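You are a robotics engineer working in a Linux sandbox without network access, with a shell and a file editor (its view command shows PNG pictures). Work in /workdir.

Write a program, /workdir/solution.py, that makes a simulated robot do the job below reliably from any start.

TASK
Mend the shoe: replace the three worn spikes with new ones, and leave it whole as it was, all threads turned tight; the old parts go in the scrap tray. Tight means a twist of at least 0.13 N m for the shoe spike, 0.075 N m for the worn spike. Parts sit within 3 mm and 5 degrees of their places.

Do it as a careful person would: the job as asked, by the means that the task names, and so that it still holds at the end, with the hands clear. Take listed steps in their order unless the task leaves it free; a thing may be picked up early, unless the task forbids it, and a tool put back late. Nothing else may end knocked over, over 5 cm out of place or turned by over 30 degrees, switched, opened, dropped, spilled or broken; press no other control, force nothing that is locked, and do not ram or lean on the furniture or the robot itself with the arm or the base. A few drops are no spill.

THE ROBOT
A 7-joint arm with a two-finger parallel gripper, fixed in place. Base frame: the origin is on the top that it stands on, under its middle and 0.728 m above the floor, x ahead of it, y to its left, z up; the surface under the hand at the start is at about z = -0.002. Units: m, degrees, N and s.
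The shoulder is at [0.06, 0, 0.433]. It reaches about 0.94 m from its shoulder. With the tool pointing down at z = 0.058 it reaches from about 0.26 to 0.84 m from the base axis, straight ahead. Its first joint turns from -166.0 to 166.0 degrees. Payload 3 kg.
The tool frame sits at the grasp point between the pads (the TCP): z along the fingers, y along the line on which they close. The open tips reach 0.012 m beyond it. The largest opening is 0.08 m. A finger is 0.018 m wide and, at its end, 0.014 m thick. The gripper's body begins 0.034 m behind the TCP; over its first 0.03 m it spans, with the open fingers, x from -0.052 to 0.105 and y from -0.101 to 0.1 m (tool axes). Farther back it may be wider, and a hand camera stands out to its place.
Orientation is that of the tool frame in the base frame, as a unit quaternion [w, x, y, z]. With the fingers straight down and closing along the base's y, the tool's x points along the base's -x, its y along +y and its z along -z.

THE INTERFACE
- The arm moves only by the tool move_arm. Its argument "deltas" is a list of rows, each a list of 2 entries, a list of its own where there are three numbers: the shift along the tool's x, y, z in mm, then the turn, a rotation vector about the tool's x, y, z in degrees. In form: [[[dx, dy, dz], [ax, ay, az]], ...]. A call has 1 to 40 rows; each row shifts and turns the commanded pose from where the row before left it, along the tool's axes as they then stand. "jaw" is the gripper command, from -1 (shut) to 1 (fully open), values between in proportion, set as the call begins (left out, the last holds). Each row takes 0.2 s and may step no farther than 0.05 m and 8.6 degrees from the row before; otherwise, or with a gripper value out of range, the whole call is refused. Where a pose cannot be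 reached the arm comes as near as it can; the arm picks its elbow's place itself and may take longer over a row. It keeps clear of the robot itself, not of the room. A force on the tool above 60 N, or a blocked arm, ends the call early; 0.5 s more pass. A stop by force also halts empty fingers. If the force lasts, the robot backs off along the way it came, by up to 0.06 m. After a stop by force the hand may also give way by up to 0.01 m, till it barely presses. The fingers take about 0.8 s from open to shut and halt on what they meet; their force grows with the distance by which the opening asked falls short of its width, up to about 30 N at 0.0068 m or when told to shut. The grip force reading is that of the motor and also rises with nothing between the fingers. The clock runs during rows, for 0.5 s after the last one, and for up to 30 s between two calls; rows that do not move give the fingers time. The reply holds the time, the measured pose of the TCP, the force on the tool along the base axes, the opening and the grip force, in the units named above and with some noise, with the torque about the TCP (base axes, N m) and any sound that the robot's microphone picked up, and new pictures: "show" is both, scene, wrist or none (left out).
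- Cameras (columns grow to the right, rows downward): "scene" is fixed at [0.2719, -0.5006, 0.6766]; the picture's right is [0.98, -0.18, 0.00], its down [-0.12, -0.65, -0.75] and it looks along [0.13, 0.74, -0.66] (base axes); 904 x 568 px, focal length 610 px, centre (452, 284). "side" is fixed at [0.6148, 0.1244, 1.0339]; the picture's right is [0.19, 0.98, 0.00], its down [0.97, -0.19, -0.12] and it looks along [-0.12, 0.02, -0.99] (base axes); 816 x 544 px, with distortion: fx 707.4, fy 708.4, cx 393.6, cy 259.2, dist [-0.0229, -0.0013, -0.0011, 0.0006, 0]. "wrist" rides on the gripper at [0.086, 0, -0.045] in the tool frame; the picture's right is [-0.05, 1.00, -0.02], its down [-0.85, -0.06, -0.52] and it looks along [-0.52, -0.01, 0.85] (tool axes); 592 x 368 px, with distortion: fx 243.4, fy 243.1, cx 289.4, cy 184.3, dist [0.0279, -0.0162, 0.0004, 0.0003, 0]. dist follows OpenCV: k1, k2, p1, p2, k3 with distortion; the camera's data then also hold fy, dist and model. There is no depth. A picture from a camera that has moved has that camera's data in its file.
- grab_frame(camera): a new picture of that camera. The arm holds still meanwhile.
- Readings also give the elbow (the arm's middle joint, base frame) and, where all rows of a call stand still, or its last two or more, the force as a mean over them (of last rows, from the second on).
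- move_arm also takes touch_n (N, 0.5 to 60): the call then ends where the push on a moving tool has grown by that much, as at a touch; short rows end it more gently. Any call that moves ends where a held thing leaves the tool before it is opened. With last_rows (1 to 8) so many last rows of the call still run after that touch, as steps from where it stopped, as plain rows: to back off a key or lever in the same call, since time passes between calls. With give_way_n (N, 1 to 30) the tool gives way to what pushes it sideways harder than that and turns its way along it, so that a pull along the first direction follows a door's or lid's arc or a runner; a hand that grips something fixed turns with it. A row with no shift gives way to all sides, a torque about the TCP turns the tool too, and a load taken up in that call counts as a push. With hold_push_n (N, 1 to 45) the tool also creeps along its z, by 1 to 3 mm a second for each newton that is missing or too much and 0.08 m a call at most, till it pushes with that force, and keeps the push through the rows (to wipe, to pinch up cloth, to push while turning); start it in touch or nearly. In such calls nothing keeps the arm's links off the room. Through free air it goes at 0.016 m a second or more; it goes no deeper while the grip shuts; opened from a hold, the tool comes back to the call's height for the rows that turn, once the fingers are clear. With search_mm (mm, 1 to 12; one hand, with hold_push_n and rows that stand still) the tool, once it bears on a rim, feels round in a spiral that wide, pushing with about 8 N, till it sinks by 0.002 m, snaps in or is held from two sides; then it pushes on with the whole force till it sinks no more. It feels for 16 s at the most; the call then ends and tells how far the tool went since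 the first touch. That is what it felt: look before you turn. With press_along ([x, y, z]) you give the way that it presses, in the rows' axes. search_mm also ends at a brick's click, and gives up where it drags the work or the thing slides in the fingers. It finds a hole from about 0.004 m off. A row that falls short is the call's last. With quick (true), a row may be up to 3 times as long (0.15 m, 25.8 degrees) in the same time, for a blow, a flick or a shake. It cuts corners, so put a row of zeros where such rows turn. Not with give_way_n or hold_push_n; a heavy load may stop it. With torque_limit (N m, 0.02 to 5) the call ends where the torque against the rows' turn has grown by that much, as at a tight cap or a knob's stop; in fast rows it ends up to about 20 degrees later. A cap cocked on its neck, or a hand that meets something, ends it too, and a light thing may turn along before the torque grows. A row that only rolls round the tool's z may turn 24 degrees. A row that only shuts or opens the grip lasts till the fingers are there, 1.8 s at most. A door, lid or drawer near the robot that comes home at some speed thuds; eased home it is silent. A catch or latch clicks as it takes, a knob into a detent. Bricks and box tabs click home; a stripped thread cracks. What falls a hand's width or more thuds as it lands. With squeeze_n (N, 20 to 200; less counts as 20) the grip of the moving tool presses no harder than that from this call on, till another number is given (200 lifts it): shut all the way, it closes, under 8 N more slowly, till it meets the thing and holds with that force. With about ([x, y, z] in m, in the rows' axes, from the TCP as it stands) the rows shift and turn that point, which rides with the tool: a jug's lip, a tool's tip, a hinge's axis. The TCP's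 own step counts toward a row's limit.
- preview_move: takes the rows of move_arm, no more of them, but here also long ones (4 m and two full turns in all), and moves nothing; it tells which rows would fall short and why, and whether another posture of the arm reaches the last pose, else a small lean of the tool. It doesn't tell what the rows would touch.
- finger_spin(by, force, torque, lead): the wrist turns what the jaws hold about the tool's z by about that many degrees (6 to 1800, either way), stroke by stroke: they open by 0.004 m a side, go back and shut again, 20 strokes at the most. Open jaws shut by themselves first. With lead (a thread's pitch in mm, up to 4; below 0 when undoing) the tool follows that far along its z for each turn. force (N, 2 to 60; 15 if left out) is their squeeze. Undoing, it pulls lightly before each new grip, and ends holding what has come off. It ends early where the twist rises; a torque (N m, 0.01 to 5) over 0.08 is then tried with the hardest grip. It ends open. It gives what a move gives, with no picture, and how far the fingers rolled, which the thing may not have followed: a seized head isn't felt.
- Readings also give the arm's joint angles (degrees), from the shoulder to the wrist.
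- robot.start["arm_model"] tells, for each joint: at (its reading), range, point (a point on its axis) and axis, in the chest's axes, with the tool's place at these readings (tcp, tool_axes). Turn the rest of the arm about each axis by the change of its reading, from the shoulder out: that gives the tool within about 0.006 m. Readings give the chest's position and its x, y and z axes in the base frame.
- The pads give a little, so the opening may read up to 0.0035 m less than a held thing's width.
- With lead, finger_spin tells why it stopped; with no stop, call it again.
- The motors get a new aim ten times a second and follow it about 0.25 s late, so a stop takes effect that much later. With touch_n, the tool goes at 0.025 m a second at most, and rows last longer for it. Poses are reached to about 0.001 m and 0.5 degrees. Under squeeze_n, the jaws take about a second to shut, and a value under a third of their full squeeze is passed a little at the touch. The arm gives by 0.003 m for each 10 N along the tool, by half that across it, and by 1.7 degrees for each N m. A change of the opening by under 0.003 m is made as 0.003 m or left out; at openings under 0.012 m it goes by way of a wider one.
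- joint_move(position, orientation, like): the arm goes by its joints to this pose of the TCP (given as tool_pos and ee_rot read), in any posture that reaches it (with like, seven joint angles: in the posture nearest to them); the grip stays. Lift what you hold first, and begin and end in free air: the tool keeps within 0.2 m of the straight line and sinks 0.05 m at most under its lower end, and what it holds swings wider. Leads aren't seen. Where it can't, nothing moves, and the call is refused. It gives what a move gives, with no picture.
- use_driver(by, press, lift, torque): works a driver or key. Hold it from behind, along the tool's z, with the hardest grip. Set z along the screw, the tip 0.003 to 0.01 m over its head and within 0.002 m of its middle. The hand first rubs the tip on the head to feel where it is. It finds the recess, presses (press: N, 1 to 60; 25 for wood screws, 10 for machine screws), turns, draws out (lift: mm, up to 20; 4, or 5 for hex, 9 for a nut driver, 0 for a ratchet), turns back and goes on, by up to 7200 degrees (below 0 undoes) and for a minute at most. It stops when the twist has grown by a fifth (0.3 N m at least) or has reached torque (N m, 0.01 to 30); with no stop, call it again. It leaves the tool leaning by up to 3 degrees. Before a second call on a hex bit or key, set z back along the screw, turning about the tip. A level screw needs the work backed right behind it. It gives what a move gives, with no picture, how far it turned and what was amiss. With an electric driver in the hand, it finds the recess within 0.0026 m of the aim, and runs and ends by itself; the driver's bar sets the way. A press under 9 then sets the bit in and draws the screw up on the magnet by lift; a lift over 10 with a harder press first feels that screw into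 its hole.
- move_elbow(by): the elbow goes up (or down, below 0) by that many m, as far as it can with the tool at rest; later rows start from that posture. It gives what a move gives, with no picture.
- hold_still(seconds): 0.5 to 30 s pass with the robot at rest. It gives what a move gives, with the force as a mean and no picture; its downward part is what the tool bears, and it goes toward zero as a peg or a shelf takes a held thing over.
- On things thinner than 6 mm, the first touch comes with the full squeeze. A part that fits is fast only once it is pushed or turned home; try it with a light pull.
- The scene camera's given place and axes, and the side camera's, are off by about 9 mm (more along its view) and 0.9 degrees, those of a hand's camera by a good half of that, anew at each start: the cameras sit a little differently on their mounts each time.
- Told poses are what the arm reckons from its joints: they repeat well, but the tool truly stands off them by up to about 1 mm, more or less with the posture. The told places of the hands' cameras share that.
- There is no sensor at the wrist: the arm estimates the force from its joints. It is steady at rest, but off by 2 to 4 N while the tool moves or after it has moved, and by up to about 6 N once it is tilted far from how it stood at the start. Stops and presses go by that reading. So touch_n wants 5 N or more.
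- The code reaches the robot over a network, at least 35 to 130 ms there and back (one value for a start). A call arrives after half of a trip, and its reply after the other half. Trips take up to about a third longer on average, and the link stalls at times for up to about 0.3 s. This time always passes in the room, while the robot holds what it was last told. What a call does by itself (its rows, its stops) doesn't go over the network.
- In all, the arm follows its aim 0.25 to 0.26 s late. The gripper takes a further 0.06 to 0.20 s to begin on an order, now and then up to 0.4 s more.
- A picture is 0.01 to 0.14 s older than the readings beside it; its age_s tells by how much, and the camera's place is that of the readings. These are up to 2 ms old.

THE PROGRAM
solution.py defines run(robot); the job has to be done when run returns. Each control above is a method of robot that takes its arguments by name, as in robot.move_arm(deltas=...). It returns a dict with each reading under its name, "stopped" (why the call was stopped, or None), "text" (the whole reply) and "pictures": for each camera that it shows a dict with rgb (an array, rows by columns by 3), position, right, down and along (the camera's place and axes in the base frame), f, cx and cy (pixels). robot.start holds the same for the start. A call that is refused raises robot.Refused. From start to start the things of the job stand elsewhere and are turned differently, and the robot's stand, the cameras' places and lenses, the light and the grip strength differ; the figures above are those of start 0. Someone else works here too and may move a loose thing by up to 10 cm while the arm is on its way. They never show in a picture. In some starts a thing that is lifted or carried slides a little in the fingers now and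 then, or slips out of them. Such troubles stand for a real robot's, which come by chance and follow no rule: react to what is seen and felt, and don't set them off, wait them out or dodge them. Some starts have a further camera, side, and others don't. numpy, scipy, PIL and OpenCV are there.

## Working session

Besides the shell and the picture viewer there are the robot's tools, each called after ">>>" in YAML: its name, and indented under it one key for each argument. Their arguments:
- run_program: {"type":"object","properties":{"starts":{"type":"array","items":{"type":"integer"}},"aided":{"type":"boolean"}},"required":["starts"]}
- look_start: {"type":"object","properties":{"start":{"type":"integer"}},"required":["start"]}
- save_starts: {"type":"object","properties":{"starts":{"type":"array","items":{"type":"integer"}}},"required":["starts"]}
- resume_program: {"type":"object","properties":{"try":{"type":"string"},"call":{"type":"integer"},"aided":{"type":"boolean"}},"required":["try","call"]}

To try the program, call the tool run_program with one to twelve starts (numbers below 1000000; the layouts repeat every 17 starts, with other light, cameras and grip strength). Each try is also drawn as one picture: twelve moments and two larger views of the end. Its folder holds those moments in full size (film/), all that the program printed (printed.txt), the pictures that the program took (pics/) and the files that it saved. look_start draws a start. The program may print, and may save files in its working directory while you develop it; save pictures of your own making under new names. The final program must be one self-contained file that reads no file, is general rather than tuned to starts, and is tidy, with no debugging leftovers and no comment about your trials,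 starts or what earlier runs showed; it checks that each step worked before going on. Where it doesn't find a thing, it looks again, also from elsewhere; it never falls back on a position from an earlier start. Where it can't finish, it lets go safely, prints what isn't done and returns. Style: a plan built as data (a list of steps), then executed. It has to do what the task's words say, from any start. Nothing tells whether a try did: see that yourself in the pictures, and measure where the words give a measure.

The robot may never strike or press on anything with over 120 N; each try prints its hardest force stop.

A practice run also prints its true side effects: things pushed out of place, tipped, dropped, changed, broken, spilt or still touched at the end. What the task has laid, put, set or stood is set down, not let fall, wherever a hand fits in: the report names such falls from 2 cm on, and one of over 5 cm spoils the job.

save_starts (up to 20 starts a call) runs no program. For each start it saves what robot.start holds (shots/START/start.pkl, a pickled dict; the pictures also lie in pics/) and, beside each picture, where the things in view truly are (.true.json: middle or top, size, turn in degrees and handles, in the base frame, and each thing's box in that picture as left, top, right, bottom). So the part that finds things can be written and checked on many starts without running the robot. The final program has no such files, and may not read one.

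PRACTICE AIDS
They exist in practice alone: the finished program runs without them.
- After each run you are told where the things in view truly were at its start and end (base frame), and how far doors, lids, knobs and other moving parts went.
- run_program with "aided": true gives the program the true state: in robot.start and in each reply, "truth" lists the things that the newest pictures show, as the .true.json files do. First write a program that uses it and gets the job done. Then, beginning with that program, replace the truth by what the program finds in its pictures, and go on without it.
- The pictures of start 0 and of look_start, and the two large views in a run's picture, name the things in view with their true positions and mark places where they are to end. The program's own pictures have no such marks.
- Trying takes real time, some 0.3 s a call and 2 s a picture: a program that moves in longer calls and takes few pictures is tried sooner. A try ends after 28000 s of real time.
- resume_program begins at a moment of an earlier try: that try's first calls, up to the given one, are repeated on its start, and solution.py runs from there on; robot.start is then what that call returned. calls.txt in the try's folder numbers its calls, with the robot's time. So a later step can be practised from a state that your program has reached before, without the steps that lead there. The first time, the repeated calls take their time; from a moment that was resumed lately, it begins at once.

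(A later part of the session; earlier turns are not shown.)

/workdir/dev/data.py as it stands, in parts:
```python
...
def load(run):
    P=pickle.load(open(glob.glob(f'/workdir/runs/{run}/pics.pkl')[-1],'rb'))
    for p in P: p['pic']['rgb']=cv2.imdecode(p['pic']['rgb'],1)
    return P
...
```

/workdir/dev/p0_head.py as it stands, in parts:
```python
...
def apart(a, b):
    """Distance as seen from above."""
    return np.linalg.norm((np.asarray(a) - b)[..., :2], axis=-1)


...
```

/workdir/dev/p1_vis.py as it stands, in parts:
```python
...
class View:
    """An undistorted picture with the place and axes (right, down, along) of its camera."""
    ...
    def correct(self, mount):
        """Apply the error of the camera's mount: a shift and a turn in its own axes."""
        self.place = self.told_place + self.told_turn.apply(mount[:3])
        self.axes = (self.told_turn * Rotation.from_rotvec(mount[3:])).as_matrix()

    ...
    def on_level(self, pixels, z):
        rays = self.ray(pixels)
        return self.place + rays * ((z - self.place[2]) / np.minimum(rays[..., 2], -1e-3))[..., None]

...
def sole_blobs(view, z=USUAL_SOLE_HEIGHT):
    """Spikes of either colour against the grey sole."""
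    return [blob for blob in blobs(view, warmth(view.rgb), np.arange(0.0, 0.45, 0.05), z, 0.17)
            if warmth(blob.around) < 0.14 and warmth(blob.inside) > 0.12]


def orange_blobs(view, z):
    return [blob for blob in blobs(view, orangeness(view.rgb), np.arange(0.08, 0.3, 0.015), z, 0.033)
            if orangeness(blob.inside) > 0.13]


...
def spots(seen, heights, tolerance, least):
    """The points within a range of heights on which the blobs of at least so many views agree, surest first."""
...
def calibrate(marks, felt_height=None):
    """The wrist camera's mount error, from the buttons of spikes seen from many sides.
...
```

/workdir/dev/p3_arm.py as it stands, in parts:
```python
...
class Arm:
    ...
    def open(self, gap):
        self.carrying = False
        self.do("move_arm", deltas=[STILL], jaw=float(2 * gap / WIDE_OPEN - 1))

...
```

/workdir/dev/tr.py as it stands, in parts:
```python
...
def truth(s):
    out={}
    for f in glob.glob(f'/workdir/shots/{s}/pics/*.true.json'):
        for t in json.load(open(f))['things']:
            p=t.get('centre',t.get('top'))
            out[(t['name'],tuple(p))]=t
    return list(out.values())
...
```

```bash
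cd /workdir/dev; cat collect.py; cat data.py tr.py; cat t12.py; ls . ../runs
```

```text
import numpy as np, pickle, cv2
from scipy.spatial.transform import Rotation as Rot
SH=np.array([0.06,0,0.433]); UP=np.array([0,0,1.]); STILL=[[0,0,0],[0,0,0]]
def axes(yaw,lean=0):
    return Rot.from_euler('ZY',[yaw,180+lean],degrees=True).as_matrix()
def az(p): return np.degrees(np.arctan2(p[1]-SH[1],p[0]-SH[0]))
def unit(a): return np.array([np.cos(np.radians(a)),np.sin(np.radians(a)),0])
def polar(p,yaw,lean):
    return np.array([np.hypot(*(p-SH)[:2]),az(p),p[2],(yaw-az(p)+135)%360-135,lean])
def unpolar(q):
    p=SH+q[0]*unit(q[1]); p[2]=q[2]
    return p,axes(q[1]+q[3],q[4])
class Arm:
    def __init__(s,robot):
        s.r=robot; s.last=robot.start; s.pics=[]
        pic=robot.start['pictures']['wrist']
        s.cp=s.R.T@(pic['position']-s.p); ca=s.R.T@pic['along']; s.nadir=np.degrees(np.arctan2(-ca[0],ca[2]))
    @property
    def p(s): return np.array(s.last['tool_pos'])
    @property
    def R(s): return Rot.from_quat(np.roll(s.last['ee_rot'],-1)).as_matrix()
    @property
    def yaw(s): return np.degrees(np.arctan2(-s.R[0,1],s.R[1,1]))
    @property
    def lean(s): return np.degrees(np.arctan2(s.R[2,0],-s.R[2,2]))
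    def call(s,name,**k):
        r=s.last=getattr(s.r,name)(**k)
        ex=[l for l in r['text'].split('\n') if not l.startswith(('chest','elbow','joint','force:','clock','tool_pos','ee_rot','mean f','wrist_t','finger_gap','grip_f','strokes'))]
        if ex: print('  ',r['clock'],name,{a:b for a,b in k.items() if a!='deltas'},r['tool_pos'],r['finger_gap'],ex)
        return r
    def rows(s,way,step=0.035):
        p0,R0=s.p,s.R; q0=polar(p0,s.yaw,s.lean); out=[]
        for w in way:
            q1=polar(*w); d=q1-q0
            L=np.linalg.norm([d[0],np.radians(d[1])*max(q0[0],q1[0]),d[2]])
            n=int(max(1,np.ceil(L/step),np.ceil(np.hypot(d[1]+d[3],d[4])/7.5)))
            for i in range(n):
                p,R=unpolar(q0+d*(i+1)/n)
                out.append([(R0.T@(p-p0)*1000).tolist(),Rot.from_matrix(R0.T@R).as_rotvec(degrees=True).tolist()])
                p0,R0=p,R
            q0=q1
        return out
    def can(s,*way):
        rows=s.rows(way)
        k=int(np.ceil(len(rows)/40)); out=[]
        for i in range(0,len(rows),k):
            p=np.zeros(3);R=Rot.identity()
            for t,r in rows[i:i+k]:
                p=p+R.apply(t); R=R*Rot.from_rotvec(r,degrees=True)
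            out.append([p.tolist(),R.as_rotvec(degrees=True).tolist()])
        r=s.r.preview_move(deltas=out)
        if 'would fall short' in r: print('   preview',np.round(polar(*way[-1]),2),r['text'][-150:]); return False
        return True
    def go(s,*way,step=0.035,**k):
        rows=s.rows(way,step)
        while rows:
            r=s.call('move_arm',deltas=rows[:40],**k); rows=rows[40:]
            if r['stopped']: break
        return r
    def exact(s,w):
        e=[]
        for i in range(3):
            s.go(w); e.append(((s.p-w[0])*1000).round(1).tolist())
            if np.linalg.norm(s.p-w[0])<0.0004: break
        print('   exact',e)
    def jaw(s,gap): return s.call('move_arm',deltas=[STILL],jaw=gap/0.04-1)
    def snap(s,tag,cam='wrist',**k):
        r=s.r.grab_frame(camera=cam)
        p=dict(r['pictures'][cam]); p['rgb']=cv2.imencode('.png',p['rgb'])[1]
        s.pics.append(dict(tag=tag,cam=cam,pic=p,truth=r.get('truth'),last={k:v for k,v in s.last.items() if k not in('pictures','truth')},**k))
        return r
    def view(s,c,yaw,lean): return (c-axes(yaw,lean)@s.cp,yaw,lean)
def run(robot):
    a=Arm(robot)
    try: job(a,robot)
    finally:
        pickle.dump(a.pics,open('pics.pkl','wb')); print(' '*1600)
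def job(a,robot):
    def things(name,r=None): return [t for t in (r or a.last)['truth'] if t['name']==name]
    def near(name,c,r=None): return min(things(name,r),key=lambda t:np.linalg.norm(np.array(t['centre'])-c),default=dict(centre=c,yaw=None,tilt=None))
    def held(name,tag):
        r=a.snap('held',what=tag)
        for cam in ('scene','side',None):
            t=near(name,a.p,r)
            if cam is None or (t['tilt'] is not None and np.linalg.norm(t['centre']-a.p)<0.03): break
            r=robot.grab_frame(camera=cam)
        print('HELD',tag,a.last['clock'],(a.R.T@(t['centre']-a.p)*1000).round(),'tilt',t['tilt'],'gap',a.last['finger_gap'],a.last['grip_force'])
        return t
    on=[t for t in robot.start['truth'] if t['name'] in('shoe spike','worn spike') and t['centre'][2]>0.06]
    S=np.mean([t['centre'] for t in on],0); D=on[0]['size'][0]; top=on[0]['foot_top_z'][1]
    gz=top-0.33*D+0.012
    A=az(S)
    a.go((np.r_[a.p[:2],0.42],a.yaw,0))
    a.go((np.r_[S[:2],0.42],A,0))
    for rho in np.linspace(-105,185,8):
        w=a.view(np.r_[S[:2],0.5]-0.15*unit(A+rho),A+rho,a.nadir-12)
        if a.can(w):
            a.go(w,w); a.snap('survey'); print(rho,a.last['joint angles'])
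    a.go((np.r_[S[:2],0.42],A+90,0))
    T={(t['name'],tuple(t.get('centre',t.get('top')))):t for p in a.pics for t in p['truth']}
    print('THINGS',[(k,t['size']) for k,t in T.items() if not(k[0] in('shoe spike','worn spike') and k[1][2]>0.06)])
    tall=[t for t in T.values() if 'foot_top_z' in t and t['foot_top_z'][1]>0.17]
    def free(p,m=0.17): return all(np.linalg.norm((p-t['centre'])[:2])>m for t in tall)
    for rho,lean in ((180,0),(90,10),(0,0),(-90,10)):
        w=a.view(np.r_[S[:2],top+0.19]-0.09*unit(A+rho),A+rho,lean)
        if a.can(w): a.go(w,w); a.snap('calib')
    loose=[np.array(k[1]) for k in T if k[0]=='shoe spike' and k[1][2]<0.06]
    def travel(w,z=None):
        z=z or (0.36 if any(np.linalg.norm((S-t['centre'])[:2])<0.4 for t in tall) else 0.22)
        z=max(z,w[0][2])
        return (np.r_[a.p[:2],max(z,a.p[2])],a.yaw,a.lean),(np.r_[w[0][:2],z],w[1],w[2]),w
    for i,c in enumerate(loose[:3]):
        for rho in ((-60,20,100,180) if i%2==0 else (180,100,20,-60)):
            w=a.view(np.r_[c[:2],0.30]-0.06*unit(az(c)+rho),az(c)+rho,a.nadir-12)
            if free(w[0],0.2) and a.can(*travel(w)): a.go(*travel(w),w); a.snap('local',idx=i,target=c)
    seats=[]
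    for n,t in enumerate([t for t in on if t['name']=='worn spike']):
        s=np.r_[t['centre'][:2],gz]; y0=az(s)-15
        if not free(s): continue
        a.go(*travel((s+0.04*UP,y0,0)),jaw=(D+0.008)/0.04-1)
        a.exact((s+0.03*UP,y0,0)); a.snap('hover',target=s)
        a.go((s,y0,0),touch_n=8)
        for i in range(6):
            r=a.call('finger_spin',by=-120,lead=-3,force=30)
            if r['stopped'] and 'come off' in r['stopped']: break
            a.go((s+0.001*(i+1)*UP,y0,0))
        held('worn spike','off')
        a.go((a.p+0.04*UP,a.yaw,0)); held('worn spike','lifted')
        seats.append(s)
        r=a.snap('scene','scene')
        tr=things('spike scrap',r) or [t for t in T.values() if t['name']=='spike scrap']
        tp=np.array(tr[0]['top']); print('TRAY',tp)
        ya=np.degrees(np.arctan2(*(S-tp)[1::-1]))
        if (ya-az(tp)+135)%360-135>195 or (ya-az(tp)+135)%360-135<-105: ya+=180
        tp=tp+unit(ya)*0.028*(n-1)
        a.go(*travel((tp+0.06*UP,ya,0))); held('worn spike','tray')
        if a.last['finger_gap']>0.01:
            a.go((tp+0.03*UP,ya,0),touch_n=8); a.go((tp+0.014*UP,ya,0),touch_n=6,step=0.002)
        a.jaw(D+0.008)
        a.go((tp+0.08*UP,ya,0)); a.snap('tray')
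    for s,c in zip(seats,loose):
        d=min(np.linalg.norm((c-t['centre'])[:2]) for t in on)
        if d<0.1 or np.linalg.norm(c[:2])>0.8 or not free(c): continue
        q=min(on,key=lambda t:np.linalg.norm((c-t['centre'])[:2]))['centre']
        ya=np.degrees(np.arctan2(*(q-c)[1::-1]))
        if d>0.2: ya=az(c)+(0 if np.linalg.norm(c[:2])>0.36 else 180)
        if not a.can(*travel((c+0.0115*UP,ya,0))): continue
        a.go(*travel((c+0.08*UP,ya,0)),jaw=0.1); r=a.snap('pick1',target=c)
        c2=np.array(near('shoe spike',c,r)['centre'])
        if np.linalg.norm(c2-c)>0.002:
            c2=np.array(near('shoe spike',c,a.snap('scene','scene'))['centre']); print('MOVED',c,c2)
        c=c2
        if c[2]>0.05: continue
        g=c+(gz-S[2])*UP
        a.exact((g+0.03*UP,ya,0)); a.snap('pick2',target=c)
        a.go((g,ya,0),touch_n=8); a.jaw(0); held('shoe spike','gripped')
        a.go((a.p+0.05*UP,ya,0)); held('shoe spike','lifted')
        y0=az(s)+105
        a.go(*travel((s+0.03*UP,y0,0))); held('shoe spike','over')
        if a.last['finger_gap']<0.01: a.snap('scene','scene'); continue
        a.exact((s+0.012*UP,y0,0))
        a.go((s-0.002*UP,y0,0),touch_n=6,step=0.001); held('shoe spike','touch')
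        for i in range(6):
            r=a.call('finger_spin',by=120,lead=3,force=30,torque=0.22)
            t=near('shoe spike',s); print('   spike',t['centre'],t['yaw'],t['tilt'])
            if r['stopped']: break
            a.go((s+0.001*max(0,2-i)*UP,y0,0))
        a.go((a.p+0.04*UP,a.yaw,0)); a.snap('done',target=s)
    a.go((np.r_[a.p[:2],0.36],a.yaw,0),jaw=1)
import pickle,cv2,glob,numpy as np
def load(run):
    P=pickle.load(open(glob.glob(f'/workdir/runs/{run}/pics.pkl')[-1],'rb'))
    for p in P: p['pic']['rgb']=cv2.imdecode(p['pic']['rgb'],1)
    return P
def sheet(ims,nc,out='/workdir/view/m.png',sc=1,labels=None):
    ims=[cv2.resize(np.ascontiguousarray(i[...,::-1]) if i.ndim==3 else cv2.cvtColor(i,8),None,fx=sc,fy=sc,interpolation=cv2.INTER_AREA if sc<1 else cv2.INTER_CUBIC) for i in ims]
    ims=[cv2.resize(i,ims[0].shape[1::-1]) for i in ims]
    if labels:
        for i,l in zip(ims,labels): cv2.putText(i,str(l),(3,13),0,0.45,(0,255,0),1)
    while len(ims)%nc: ims.append(ims[0]*0)
    cv2.imwrite(out,np.vstack([np.hstack(ims[i:i+nc]) for i in range(0,len(ims),nc)]))
import json,glob,numpy as np,sys
def truth(s):
    out={}
    for f in glob.glob(f'/workdir/shots/{s}/pics/*.true.json'):
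        for t in json.load(open(f))['things']:
            p=t.get('centre',t.get('top'))
            out[(t['name'],tuple(p))]=t
    return list(out.values())
if __name__=='__main__':
  for s in map(int,sys.argv[1:]):
    T=truth(s)
    sp=[t for t in T if t['name'] in('shoe spike','worn spike')]
    on=[t for t in sp if t['centre'][2]>min(u['centre'][2] for u in sp)+0.05]
    off=[t for t in sp if t not in on]
    c=np.mean([t['centre'] for t in on],0)
    print(s,'shoe',c.round(3),len(on),'yaw',set(t['yaw'] for t in on),'z',set(tuple(t['foot_top_z']) for t in on),set(tuple(t['size']) for t in sp),'tilt',set(t['tilt'] for t in on))
    print('   loose',[(t['centre'],t['tilt'],round(np.hypot(*t['centre'][:2]),2)) for t in off])
    print('   ',[(t['name'],t.get('centre',t.get('top')),t['size']) for t in T if t not in sp])
from p3_arm import *
from data import *
RUNS={1:'007_start1',2:'007_start2',5:'007_start5',**{s:'008_start%d'%s for s in (3,4,6,7,8,9,10,11,13,14,15,16)}}
M=pickle.load(open('mounts.pkl','rb'))
def draw(C,c,half=0.5,px=0.0025):
    n=int(2*half/px); im=np.zeros((n,n,3),np.uint8)+60
    C=C[np.argsort(C[:,2])]
    col=cv2.applyColorMap(np.clip(C[:,2]/0.33*255,0,255).astype(np.uint8)[None],cv2.COLORMAP_TURBO)[0,:,::-1]
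    uv=lambda p:(int(n/2-(p[1]-c[1])/px),int(n/2-(p[0]-c[0])/px))
    for p,k in zip(C,col): cv2.circle(im,uv(p),1,k.tolist(),-1)
    cv2.circle(im,uv(c),int(0.011/px),(255,255,255))
    return im
if __name__=='__main__':
  ims=[]
  for s,i in ((5,2),(6,2),(8,2),(10,2),(13,0),(14,2)):
    m,k,S,L=M[s]; c=L[i]; C=np.load(f'/tmp/cloud{s}.npy'); print(s,c)
    ims.append(draw(C,c,0.12,0.0006))
    V=[View(p['pic'],m) for p in load(RUNS[s]) if p['tag'] in('survey','local')]
    v=min((v for v in V if v.colours(c[None])[1][0]),key=lambda v:apart(v.place,c))
    A=np.array([[0,-0.0006,c[0]+0.12],[-0.0006,0,c[1]+0.12],[0,0,1]])
    im=cv2.warpPerspective(v.rgb,v.from_level(S[0,2]-0.01)@A,(400,400),flags=cv2.INTER_LINEAR|cv2.WARP_INVERSE_MAP).astype(np.uint8)
    cv2.circle(im,(200,200),18,(255,255,255)); ims.append(im)
  sheet(ims,4)
.:
collect.py
data.py
lib0.py
lib1.py
mont.py
mounts.pkl
old
p0_head.py
p1_vis.py
p2_room.py
p3_arm.py
sheet.py
t1.py
t10.py
t11.py
t12.py
t13.py
t14.py
t15.py
t16.py
t2.py
t3.py
t4.py
t5.py
t6.py
t7.py
t8.py
t9.py
tr.py

../runs:
002_start0
003_start0
004_start0
005_start0
006_start0
007_start1
007_start2
007_start5
008_start10
008_start11
008_start13
008_start14
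008_start15
008_start16
008_start3
008_start4
008_start6
008_start7
008_start8
008_start9
009_start0
010_start0
```

View /workdir/start0/pics/000_scene.png

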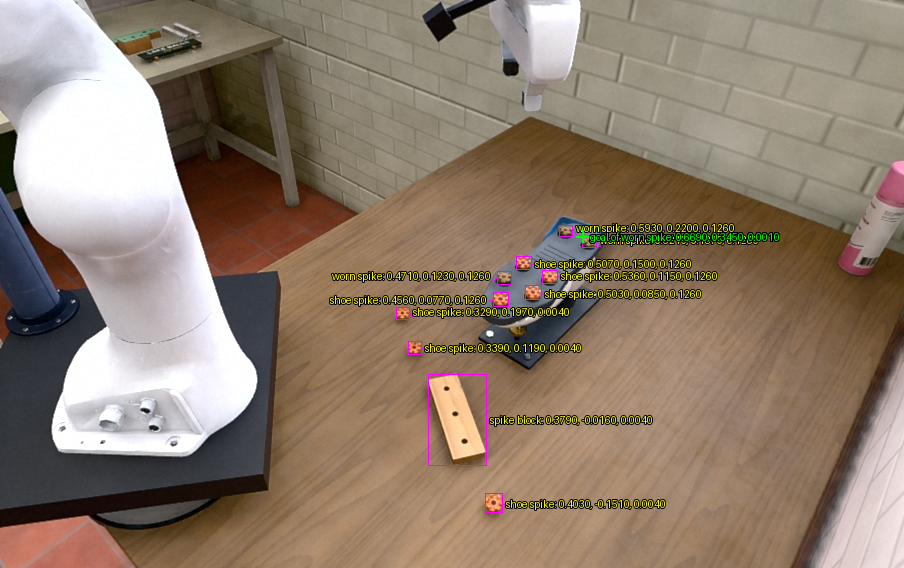

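```bash
cd /workdir/dev; python tr.py 0 1 2 3 4 5 6 7 8 9 10 11 12 13 14 15 16 | cut -c1-420; cat t11.py; ls old; cat lib1.py
```

```text
0 shoe [0.527 0.137 0.126] 7 yaw {-140.0} z {(0.119, 0.132)} {(0.02, 0.02, 0.013)} tilt {0}
   loose [([0.403, -0.151, 0.004], 0, np.float64(0.43)), ([0.329, 0.197, 0.004], 0, np.float64(0.38)), ([0.339, 0.119, 0.004], 0, np.float64(0.36))]
    [('spike scrap', [0.669, 0.345, 0.001], [0.093, 0.093]), ('spike block', [0.379, -0.016, 0.004], [0.136, 0.044, 0.013])]
1 shoe [ 0.598 -0.126  0.152] 7 yaw {-50.0} z {(0.144, 0.16)} {(0.026, 0.026, 0.016)} tilt {0}
   loose [([0.331, -0.208, -0.001], 0, np.float64(0.39)), ([0.553, -0.309, -0.001], 0, np.float64(0.63)), ([0.843, -0.069, -0.001], 0, np.float64(0.85))]
    [('spike scrap', [0.404, 0.135, -0.004], [0.117, 0.117])]
2 shoe [ 0.342 -0.424  0.131] 7 yaw {-84.0} z {(0.124, 0.138)} {(0.021, 0.021, 0.013)} tilt {0}
   loose [([0.552, -0.647, 0.003], 0, np.float64(0.85)), ([0.084, -0.332, 0.003], 0, np.float64(0.34)), ([0.274, -0.565, 0.003], 0, np.float64(0.63))]
    [('spike scrap', [0.407, -0.219, 0.0], [0.098, 0.098])]
3 shoe [0.457 0.278 0.138] 7 yaw {6.0} z {(0.131, 0.145)} {(0.023, 0.023, 0.014)} tilt {0}
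   loose [([0.443, 0.083, 0.003], 0, np.float64(0.45)), ([0.705, 0.421, 0.003], 0, np.float64(0.82)), ([0.511, 0.491, 0.003], 0, np.float64(0.71))]
    [('spike scrap', [0.172, 0.314, 0.0], [0.104, 0.104])]
4 shoe [0.338 0.487 0.143] 7 yaw {-84.0} z {(0.136, 0.151)} {(0.024, 0.024, 0.015)} tilt {0}
   loose [([0.455, 0.479, 0.0], 0, np.float64(0.66)), ([0.212, 0.183, 0.0], 0, np.float64(0.28)), ([0.4, 0.186, 0.0], 0, np.float64(0.44))]
    [('spike scrap', [0.238, 0.791, -0.004], [0.11, 0.11]), ('succulent', [0.191, 0.56, 0.048], [0.09, 0.09, 0.112]), ('spike block', [0.34, 0.299, 0.0], [0.159, 0.051, 0.015])]
5 shoe [0.302 0.467 0.152] 7 yaw {-97.0} z {(0.144, 0.16)} {(0.025, 0.025, 0.016)} tilt {0}
   loose [([0.413, 0.431, 0.003], 0, np.float64(0.6)), ([0.101, 0.506, 0.003], 0, np.float64(0.52)), ([0.429, 0.274, 0.003], 0, np.float64(0.51))]
    [('spike scrap', [0.162, 0.654, -0.001], [0.115, 0.115]), ('scrap tray', [0.162, 0.654, 0.007], [0.121, 0.121, 0.024]), ('wine bottle', [0.395, 0.712, 0.149], [0.076, 0.076, 0.308])]
6 shoe [0.27  0.421 0.141] 7 yaw {-131.0} z {(0.133, 0.148)} {(0.024, 0.024, 0.015)} tilt {0}
   loose [([0.073, 0.351, 0.0], 0, np.float64(0.36)), ([0.034, 0.323, 0.0], 0, np.float64(0.32)), ([0.179, 0.266, 0.0], 0, np.float64(0.32))]
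    [('spike scrap', [0.414, 0.636, -0.004], [0.108, 0.108])]
7 shoe [0.255 0.428 0.143] 7 yaw {-95.0} z {(0.136, 0.151)} {(0.023, 0.023, 0.015)} tilt {0}
   loose [([0.472, 0.207, 0.005], 0, np.float64(0.52)), ([0.116, 0.418, 0.005], 0, np.float64(0.43)), ([0.507, 0.406, 0.005], 0, np.float64(0.65))]
    [('spike scrap', [0.262, 0.722, 0.002], [0.106, 0.106]), ('ginger beer can', [0.387, 0.47, 0.059], [0.07, 0.07, 0.122])]
8 shoe [0.362 0.459 0.133] 7 yaw {-90.0} z {(0.126, 0.14)} {(0.022, 0.022, 0.014)} tilt {0}
   loose [([0.281, 0.503, 0.003], 0, np.float64(0.58)), ([0.251, 0.168, 0.003], 0, np.float64(0.3)), ([0.441, 0.14, 0.003], 0, np.float64(0.46))]
    [('spike scrap', [0.281, 0.74, -0.001], [0.1, 0.1]), ('spike block', [0.377, 0.248, 0.002], [0.144, 0.046, 0.013]), ('masking tape', [0.711, 0.037, 0.009], [0.123, 0.123, 0.027])]
9 shoe [0.297 0.388 0.14 ] 7 yaw {-131.0} z {(0.132, 0.147)} {(0.023, 0.023, 0.015)} tilt {0}
   loose [([0.295, 0.221, 0.001], 0, np.float64(0.37)), ([0.081, 0.409, 0.001], 0, np.float64(0.42)), ([0.404, 0.36, 0.001], 0, np.float64(0.54))]
    [('spike scrap', [0.539, 0.604, -0.003], [0.107, 0.107])]
10 shoe [0.358 0.321 0.136] 7 yaw {-95.0} z {(0.129, 0.143)} {(0.023, 0.023, 0.014)} tilt {0}
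   loose [([0.54, 0.427, 0.001], 0, np.float64(0.69)), ([0.487, 0.028, 0.001], 0, np.float64(0.49)), ([0.272, 0.215, 0.001], 0, np.float64(0.35))]
    [('spike scrap', [0.419, 0.6, -0.002], [0.104, 0.104])]
11 shoe [0.351 0.399 0.152] 7 yaw {2.0} z {(0.144, 0.16)} {(0.026, 0.026, 0.016)} tilt {0}
   loose [([0.729, 0.318, -0.001], 0, np.float64(0.8)), ([0.672, 0.42, -0.001], 0, np.float64(0.79)), ([0.684, 0.514, -0.001], 0, np.float64(0.86))]
    [('spike scrap', [0.036, 0.465, -0.004], [0.117, 0.117]), ('scrap tray', [0.036, 0.465, 0.004], [0.124, 0.124, 0.025])]
12 shoe [0.398 0.32  0.141] 7 yaw {-2.0} z {(0.134, 0.148)} {(0.023, 0.023, 0.014)} tilt {0}
   loose [([0.739, 0.375, 0.004], 0, np.float64(0.83)), ([0.516, 0.173, 0.004], 0, np.float64(0.54)), ([0.74, 0.216, 0.004], 0, np.float64(0.77))]
    [('spike scrap', [0.35, 0.149, 0.001], [0.105, 0.105]), ('scrap tray', [0.35, 0.149, 0.008], [0.111, 0.111, 0.022]), ('spike block', [0.663, 0.259, 0.004], [0.152, 0.049, 0.014])]
13 shoe [0.441 0.419 0.146] 7 yaw {6.0} z {(0.138, 0.153)} {(0.024, 0.024, 0.015)} tilt {0}
   loose [([0.654, 0.554, 0.004], 0, np.float64(0.86)), ([0.437, 0.543, 0.004], 0, np.float64(0.7)), ([0.479, 0.598, 0.004], 0, np.float64(0.77))]
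    [('spike scrap', [0.132, 0.414, 0.001], [0.11, 0.11]), ('spike block', [0.66, 0.376, 0.022], [0.156, 0.05, 0.015])]
14 shoe [0.297 0.408 0.132] 7 yaw {-134.0} z {(0.126, 0.139)} {(0.022, 0.022, 0.014)} tilt {0}
   loose [([0.243, 0.699, 0.004], 0, np.float64(0.74)), ([0.171, 0.309, 0.004], 0, np.float64(0.35)), ([0.289, 0.272, 0.004], 0, np.float64(0.4))]
    [('spike scrap', [0.5, 0.627, 0.001], [0.099, 0.099])]
15 shoe [0.371 0.237 0.13 ] 7 yaw {-5.0} z {(0.123, 0.136)} {(0.021, 0.021, 0.013)} tilt {0}
   loose [([0.614, 0.29, 0.004], 0, np.float64(0.68)), ([0.397, 0.103, 0.004], 0, np.float64(0.41)), ([0.646, 0.147, 0.004], 0, np.float64(0.66))]
    [('spike scrap', [0.279, 0.106, 0.001], [0.096, 0.096]), ('scrap tray', [0.279, 0.106, 0.008], [0.102, 0.102, 0.02]), ('spike block', [0.613, 0.337, 0.02], [0.139, 0.044, 0.013]), ('lid', [-0.044, 0.564, 0.166], [0.051, 0.051, 0.046])]
16 shoe [0.484 0.12  0.145] 7 yaw {-140.0} z {(0.137, 0.152)} {(0.024, 0.024, 0.015)} tilt {0}
   loose [([0.351, -0.155, 0.005], 0, np.float64(0.38)), ([0.388, -0.045, 0.005], 0, np.float64(0.39)), ([0.265, -0.081, 0.005], 0, np.float64(0.28))]
    [('spike scrap', [0.755, 0.319, 0.001], [0.108, 0.108])]
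from p3_arm import *
from data import *
from tr import truth
RUNS={1:'007_start1',2:'007_start2',5:'007_start5',**{s:'008_start%d'%s for s in (3,4,6,7,8,9,10,11,13,14,15,16)}}
M=pickle.load(open('mounts.pkl','rb'))
DEV['file']=open('/dev/null','w')
class Rb: pass
for s in (2,3,4,5,6,7,8,10,13,14,15,16):
    m,k,S,L=M[s]; rb=Rb(); rb.start=pickle.load(open(f'/workdir/shots/{s}/start.pkl','rb'))
    room=Room([]); room.table=L[:,2].mean()-0.0096*k; room.tops=np.load(f'/tmp/cloud{s}.npy'); room.tops=room.tops[room.tops[:,2]>room.table+0.014]; room.learn([])
    arm=Arm(rb,room); out=[]
    V=[View(p['pic'],m) for p in load(RUNS[s]) if p['tag']=='survey']; tr=find_tray(V,room.table)
    T=[t for t in truth(s) if t['name']=='spike scrap']
    for c in list(L)+[tr.middle+0.012*UP]:
        t0=time.time(); obs=room.around(c,0.026 if len(out)<3 else 0.085)
        ch=[(0.5*abs(l)+15*(l!=0 or x!=0)+1500*abs(x)+0.02*abs(y-yaws(c)[15]),Pose.putting(np.array([x,0,.0075]),c,y,l)) for x in (0,-0.004,0.004) for y in yaws(c) for l in range(-25,46,5)]
        res=None
        for i,p in enumerate(islice(arm.ranked(ch,obs,0.0222*k+0.009),15)):
            arm.reading=dict(rb.start,finger_gap=0.032)
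            r=next(arm.routes(p.raised(0.025)),None)
            if r: res=(i,p.polar[[0,3,4]].round(2).tolist(),round(arm.clearance(p,obs,0.032)*1000),len(r)>1 and (r[-2].polar-p.polar)[[0,1,2,4]].round(2).tolist(),round(time.time()-t0,1)); break
        out.append(res)
    print(s,*[o for o in out if o is None or o[2]<25 or o[-1]>0.6])
p0_head.py
p1_vis.py
t1.py
t10.py
t2.py
t3.py
t4.py
t5.py
t6.py
t7.py
t8.py
t9.py
tr.py
import numpy as np, pickle, cv2
from scipy.spatial.transform import Rotation as Rot
SH=np.array([0.06,0,0.433]); UP=np.array([0,0,1.]); STILL=[[0,0,0],[0,0,0]]
def axes(yaw,lean=0):
    return Rot.from_euler('ZY',[yaw,180+lean],degrees=True).as_matrix()
def az(p): return np.degrees(np.arctan2(p[1]-SH[1],p[0]-SH[0]))
def unit(a): return np.array([np.cos(np.radians(a)),np.sin(np.radians(a)),0])
def polar(p,yaw,lean):
    return np.array([np.hypot(*(p-SH)[:2]),az(p),p[2],(yaw-az(p)+135)%360-135,lean])
def unpolar(q):
    p=SH+q[0]*unit(q[1]); p[2]=q[2]
    return p,axes(q[1]+q[3],q[4])
class Arm:
    def __init__(s,robot):
        s.r=robot; s.last=robot.start; s.pics=[]
        pic=robot.start['pictures']['wrist']
        s.cp=s.R.T@(pic['position']-s.p); ca=s.R.T@pic['along']; s.nadir=np.degrees(np.arctan2(-ca[0],ca[2]))
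    @property
    def p(s): return np.array(s.last['tool_pos'])
    @property
    def R(s): return Rot.from_quat(np.roll(s.last['ee_rot'],-1)).as_matrix()
    @property
    def yaw(s): return np.degrees(np.arctan2(-s.R[0,1],s.R[1,1]))
    @property
    def lean(s): return np.degrees(np.arctan2(s.R[2,0],-s.R[2,2]))
    def call(s,name,**k):
        r=s.last=getattr(s.r,name)(**k)
        ex=[l for l in r['text'].split('\n') if not l.startswith(('chest','elbow','joint','force:','clock','tool_pos','ee_rot','mean f','wrist_t','finger_gap','grip_f','strokes'))]
        if ex: print('  ',r['clock'],name,{a:b for a,b in k.items() if a!='deltas'},r['tool_pos'],r['finger_gap'],ex)
        return r
    def rows(s,way,step=0.035):
        p0,R0=s.p,s.R; q0=polar(p0,s.yaw,s.lean); out=[]
        for w in way:
            q1=polar(*w); d=q1-q0
            L=np.linalg.norm([d[0],np.radians(d[1])*max(q0[0],q1[0]),d[2]])
            n=int(max(1,np.ceil(L/step),np.ceil(np.hypot(d[1]+d[3],d[4])/7.5)))
            for i in range(n):
                p,R=unpolar(q0+d*(i+1)/n)
                out.append([(R0.T@(p-p0)*1000).tolist(),Rot.from_matrix(R0.T@R).as_rotvec(degrees=True).tolist()])
                p0,R0=p,R
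            q0=q1
        return out
    def can(s,*way):
        rows=s.rows(way)
        k=int(np.ceil(len(rows)/40)); out=[]
        for i in range(0,len(rows),k):
            p=np.zeros(3);R=Rot.identity()
            for t,r in rows[i:i+k]:
                p=p+R.apply(t); R=R*Rot.from_rotvec(r,degrees=True)
            out.append([p.tolist(),R.as_rotvec(degrees=True).tolist()])
        r=s.r.preview_move(deltas=out)
        if 'would fall short' in r: print('   preview',np.round(polar(*way[-1]),2),r['text'][-150:]); return False
        return True
    def go(s,*way,step=0.035,**k):
        rows=s.rows(way,step)
        while rows:
            r=s.call('move_arm',deltas=rows[:40],**k); rows=rows[40:]
            if r['stopped']: break
        return r
    def exact(s,w):
        e=[]
        for i in range(3):
            s.go(w); e.append(((s.p-w[0])*1000).round(1).tolist())
            if np.linalg.norm(s.p-w[0])<0.0004: break
        print('   exact',e)
    def jaw(s,gap): return s.call('move_arm',deltas=[STILL],jaw=gap/0.04-1)
    def snap(s,tag,cam='wrist',**k):
        r=s.r.grab_frame(camera=cam)
        p=dict(r['pictures'][cam]); p['rgb']=cv2.imencode('.png',p['rgb'])[1]
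        s.pics.append(dict(tag=tag,cam=cam,pic=p,truth=r.get('truth'),last={k:v for k,v in s.last.items() if k not in('pictures','truth')},**k))
        return r
    def view(s,c,yaw,lean): return (c-axes(yaw,lean)@s.cp,yaw,lean)
```

```bash
cd /workdir/dev; cat > t17.py <<'E'
from p3_arm import *
from data import *
from tr import truth
import sys
RUNS={1:'007_start1',2:'007_start2',5:'007_start5',**{s:'008_start%d'%s for s in (3,4,6,7,8,9,10,11,13,14,15,16)}}
DEV['file']=open('/dev/null','w')
for s in list(range(17))+[23,31,1706]:
    st=pickle.load(open(f'/workdir/shots/{s}/start.pkl','rb'))
    T=[t for t in truth(s) if t['name'] in('shoe spike','worn spike') and t['centre'][2]>0.06]
    S=np.array([t['centre'] for t in T]); out=[]
    for n,p in st['pictures'].items():
        v=View(p); B=sole_blobs(v); P=np.array([v.on_level(b.pixel,0.14) for b in B]).reshape(-1,3)
        d=np.array([apart(S,p).min() for p in P])
        out.append((n,int((d<0.04).sum()),int((d>=0.04).sum())))
    line_=[s,out,np.round(st['tool_pos'],2),S.mean(0).round(2)]
    if s in RUNS:
        t0=time.time()
        V=[View(p['pic']) for p in load(RUNS[s]) if p['tag'] in('survey','calib')]
        B=[b for v in V for b in sole_blobs(v)]
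        sp=spots(B,(0.07,0.22),0.016,4); n0=len(sp)
        m=calibrate(sp[:7]); [v.correct(m) for v in V]
        sp2=spots(B,(0.07,0.22),0.005,4)
        E=np.array([q.place-S[apart(S,q.place).argmin()] for q in sp[:7]])
        L=spots([b for v in V for b in orange_blobs(v,0.003)],(-0.025,0.04),0.006,2)
        line_+=[n0,len(sp2),(E.mean(0)*1000).round(1),np.round(sorted(q.orangeness for q in sp2),2),[(len(q.blobs),round(float(q.orangeness),2),q.place.round(3).tolist()) for q in L],round(time.time()-t0,1)]
    print(*line_)
E
python t17.py
```

```text
0 [('scene', 5, 4), ('wrist', 6, 0), ('side', 7, 0)] [0.47 0.12 0.42] [0.53 0.14 0.13]
1 [('scene', 7, 1), ('wrist', 6, 0), ('side', 7, 1)] [ 0.39 -0.12  0.41] [ 0.6  -0.13  0.15] 7 7 [0.1 0.2 3.5] [0.12 0.12 0.12 0.27 0.27 0.27 0.28] [(11, 0.26, [0.553, -0.307, 0.003]), (10, 0.27, [0.845, -0.068, -0.002]), (9, 0.26, [0.331, -0.208, 0.001])] 6.1
2 [('scene', 7, 0), ('wrist', 4, 1), ('side', 7, 1)] [ 0.03 -0.43  0.32] [ 0.34 -0.42  0.13] 7 7 [-0.2 -1.   4.4] [0.1  0.1  0.1  0.25 0.25 0.25 0.25] [(11, 0.24, [0.274, -0.565, 0.009]), (9, 0.25, [0.552, -0.647, 0.007]), (8, 0.24, [0.084, -0.333, 0.004]), (2, 0.25, [0.349, -0.464, 0.005])] 8.1
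3 [('scene', 7, 0), ('wrist', 3, 1), ('side', 7, 0)] [ 0.5  -0.1   0.43] [0.46 0.28 0.14] 7 7 [0.2 0.4 2.7] [0.11 0.11 0.12 0.26 0.26 0.26 0.27] [(11, 0.25, [0.444, 0.083, 0.003]), (11, 0.27, [0.511, 0.492, 0.003]), (11, 0.25, [0.706, 0.423, 0.003]), (2, 0.21, [0.618, 0.332, 0.031]), (2, 0.26, [0.492, 0.357, 0.021]), (2, 0.18, [0.52, -0.143, 0.035])] 8.3
4 [('scene', 5, 1), ('wrist', 6, 0), ('side', 7, 0)] [0.23 0.38 0.42] [0.34 0.49 0.14] 7 7 [ 0.1 -0.3  1.1] [0.09 0.09 0.09 0.25 0.25 0.25 0.25] [(11, 0.25, [0.212, 0.182, -0.001]), (10, 0.25, [0.4, 0.185, -0.002]), (8, 0.25, [0.456, 0.479, -0.002]), (2, 0.17, [-0.185, 0.626, -0.003]), (2, 0.16, [-0.155, 0.493, 0.021]), (2, 0.26, [0.341, 0.503, 0.029]), (2, 0.15, [0.447, -0.21, -0.019]), (2, 0.25, [0.669, 1.167, -0.018]), (2, 0.15, [-0.116, 0.267, 0.029])] 9.5
5 [('scene', 7, 0), ('wrist', 5, 1), ('side', 7, 0)] [0.1  0.51 0.37] [0.3  0.47 0.15] 7 7 [0.3 0.1 5.8] [0.08 0.08 0.08 0.2  0.2  0.2  0.2 ] [(11, 0.19, [0.102, 0.506, 0.006]), (9, 0.2, [0.429, 0.275, 0.006]), (9, 0.19, [0.413, 0.431, 0.013]), (2, 0.2, [0.295, 0.424, -0.012]), (2, 0.2, [0.289, 0.345, 0.019])] 8.6
6 [('scene', 6, 1), ('wrist', 5, 0), ('side', 7, 1)] [0.33 0.24 0.43] [0.27 0.42 0.14] 7 7 [-0.4  0.4  3.2] [0.13 0.13 0.13 0.26 0.26 0.26 0.26] [(11, 0.25, [0.033, 0.323, 0.002]), (10, 0.26, [0.073, 0.351, 0.002]), (6, 0.26, [0.179, 0.266, 0.002]), (2, 0.21, [0.171, 0.247, -0.023]), (2, 0.2, [0.211, 0.381, -0.001])] 5.1
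7 [('scene', 4, 3), ('wrist', 7, 1), ('side', 7, 0)] [0.29 0.37 0.4 ] [0.25 0.43 0.14] 7 7 [ 0.6 -1.1  3.2] [0.12 0.12 0.12 0.25 0.25 0.25 0.26] [(12, 0.25, [0.117, 0.417, 0.007]), (11, 0.25, [0.473, 0.205, 0.007]), (11, 0.25, [0.508, 0.404, 0.007]), (2, 0.25, [0.274, 0.616, 0.029])] 17.5
8 [('scene', 3, 4), ('wrist', 0, 0), ('side', 7, 0)] [0.48 0.08 0.33] [0.36 0.46 0.13] 7 7 [ 0.1 -0.4  2. ] [0.07 0.07 0.07 0.2  0.2  0.2  0.2 ] [(11, 0.19, [0.251, 0.167, 0.003]), (10, 0.19, [0.441, 0.139, 0.002]), (8, 0.19, [0.28, 0.502, 0.008]), (2, 0.21, [0.372, 0.325, -0.014]), (2, 0.21, [0.37, 0.413, 0.005]), (2, 0.2, [0.376, 0.376, 0.006])] 5.6
9 [('scene', 6, 2), ('wrist', 0, 0), ('side', 7, 0)] [0.55 0.05 0.38] [0.3  0.39 0.14] 7 7 [-0.2  0.   2. ] [0.1  0.1  0.1  0.22 0.22 0.22 0.23] [(10, 0.22, [0.081, 0.409, 0.002]), (10, 0.21, [0.295, 0.221, 0.003]), (9, 0.22, [0.405, 0.36, 0.001]), (2, 0.23, [0.238, 0.242, 0.019]), (2, 0.23, [0.25, 0.309, -0.001]), (2, 0.19, [0.061, 0.828, 0.032])] 9.2
10 [('scene', 4, 0), ('wrist', 7, 0), ('side', 8, 0)] [0.4  0.27 0.43] [0.36 0.32 0.14] 7 7 [ 0.4 -1.2  5. ] [0.09 0.09 0.09 0.21 0.22 0.22 0.22] [(11, 0.21, [0.541, 0.426, 0.003]), (9, 0.21, [0.489, 0.026, 0.004]), (6, 0.21, [0.272, 0.212, 0.004]), (2, 0.23, [0.368, 0.23, 0.008]), (2, 0.23, [0.363, 0.269, 0.006])] 9.9
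11 [('scene', 7, 1), ('wrist', 7, 1), ('side', 7, 0)] [0.19 0.42 0.39] [0.35 0.4  0.15] 7 7 [ 0.  -0.1  2. ] [0.11 0.11 0.12 0.26 0.26 0.27 0.27] [(10, 0.25, [0.672, 0.42, -0.001]), (9, 0.25, [0.684, 0.515, -0.002]), (7, 0.25, [0.73, 0.318, -0.001]), (2, 0.15, [0.621, -0.069, 0.019]), (2, 0.26, [0.412, 0.298, -0.009])] 9.1
12 [('scene', 6, 0), ('wrist', 2, 0), ('side', 7, 0)] [0.5  0.12 0.33] [0.4  0.32 0.14]
13 [('scene', 5, 6), ('wrist', 6, 0), ('side', 7, 0)] [0.42 0.24 0.36] [0.44 0.42 0.15] 7 7 [-0.2 -0.7  0.5] [0.1  0.1  0.1  0.21 0.22 0.22 0.22] [(11, 0.21, [0.479, 0.598, 0.003]), (11, 0.2, [0.654, 0.553, 0.003]), (11, 0.21, [0.437, 0.542, 0.005]), (2, 0.22, [0.397, 0.416, -0.016]), (2, 0.23, [0.416, 0.415, 0.02])] 4.6
14 [('scene', 3, 1), ('wrist', 4, 1), ('side', 7, 0)] [-0.06  0.42  0.37] [0.3  0.41 0.13] 7 7 [-0.   0.6  2.6] [0.1  0.1  0.11 0.22 0.22 0.23 0.23] [(10, 0.22, [0.243, 0.701, 0.005]), (10, 0.22, [0.29, 0.272, 0.006]), (6, 0.21, [0.171, 0.31, 0.005]), (2, 0.23, [0.244, 0.377, 0.001])] 9.6
15 [('scene', 4, 1), ('wrist', 6, 1), ('side', 7, 0)] [0.3  0.33 0.33] [0.37 0.24 0.13] 7 7 [ 0.3 -0.1  2.6] [0.1  0.11 0.11 0.23 0.25 0.26 0.26] [(10, 0.22, [0.615, 0.29, 0.006]), (10, 0.22, [0.647, 0.146, 0.005]), (10, 0.23, [0.398, 0.103, 0.005]), (2, 0.27, [0.17, 0.259, 0.026]), (2, 0.25, [0.2, 0.25, 0.025]), (2, 0.18, [0.905, 0.368, 0.035])] 5.3
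16 [('scene', 5, 4), ('wrist', 5, 0), ('side', 7, 0)] [ 0.51 -0.05  0.37] [0.48 0.12 0.14] 7 7 [-0.9 -0.9  3.2] [0.08 0.08 0.08 0.21 0.21 0.21 0.21] [(11, 0.21, [0.264, -0.082, 0.006]), (9, 0.19, [0.35, -0.157, 0.006]), (8, 0.21, [0.387, -0.047, 0.005]), (2, 0.16, [-0.025, 0.432, -0.01]), (2, 0.24, [1.151, 0.271, 0.009]), (2, 0.21, [0.498, 0.033, 0.026]), (2, 0.23, [0.441, 0.107, 0.007]), (2, 0.22, [0.434, 0.055, 0.01])] 7.0
23 [('scene', 7, 0), ('wrist', 4, 1), ('side', 7, 0)] [0.02 0.52 0.33] [0.27 0.42 0.14]
31 [('scene', 7, 0), ('wrist', 0, 0), ('side', 7, 0)] [0.47 0.12 0.41] [0.3  0.41 0.13]
1706 [('scene', 4, 1), ('wrist', 6, 0), ('side', 7, 0)] [0.16 0.42 0.36] [0.27 0.42 0.14]
```

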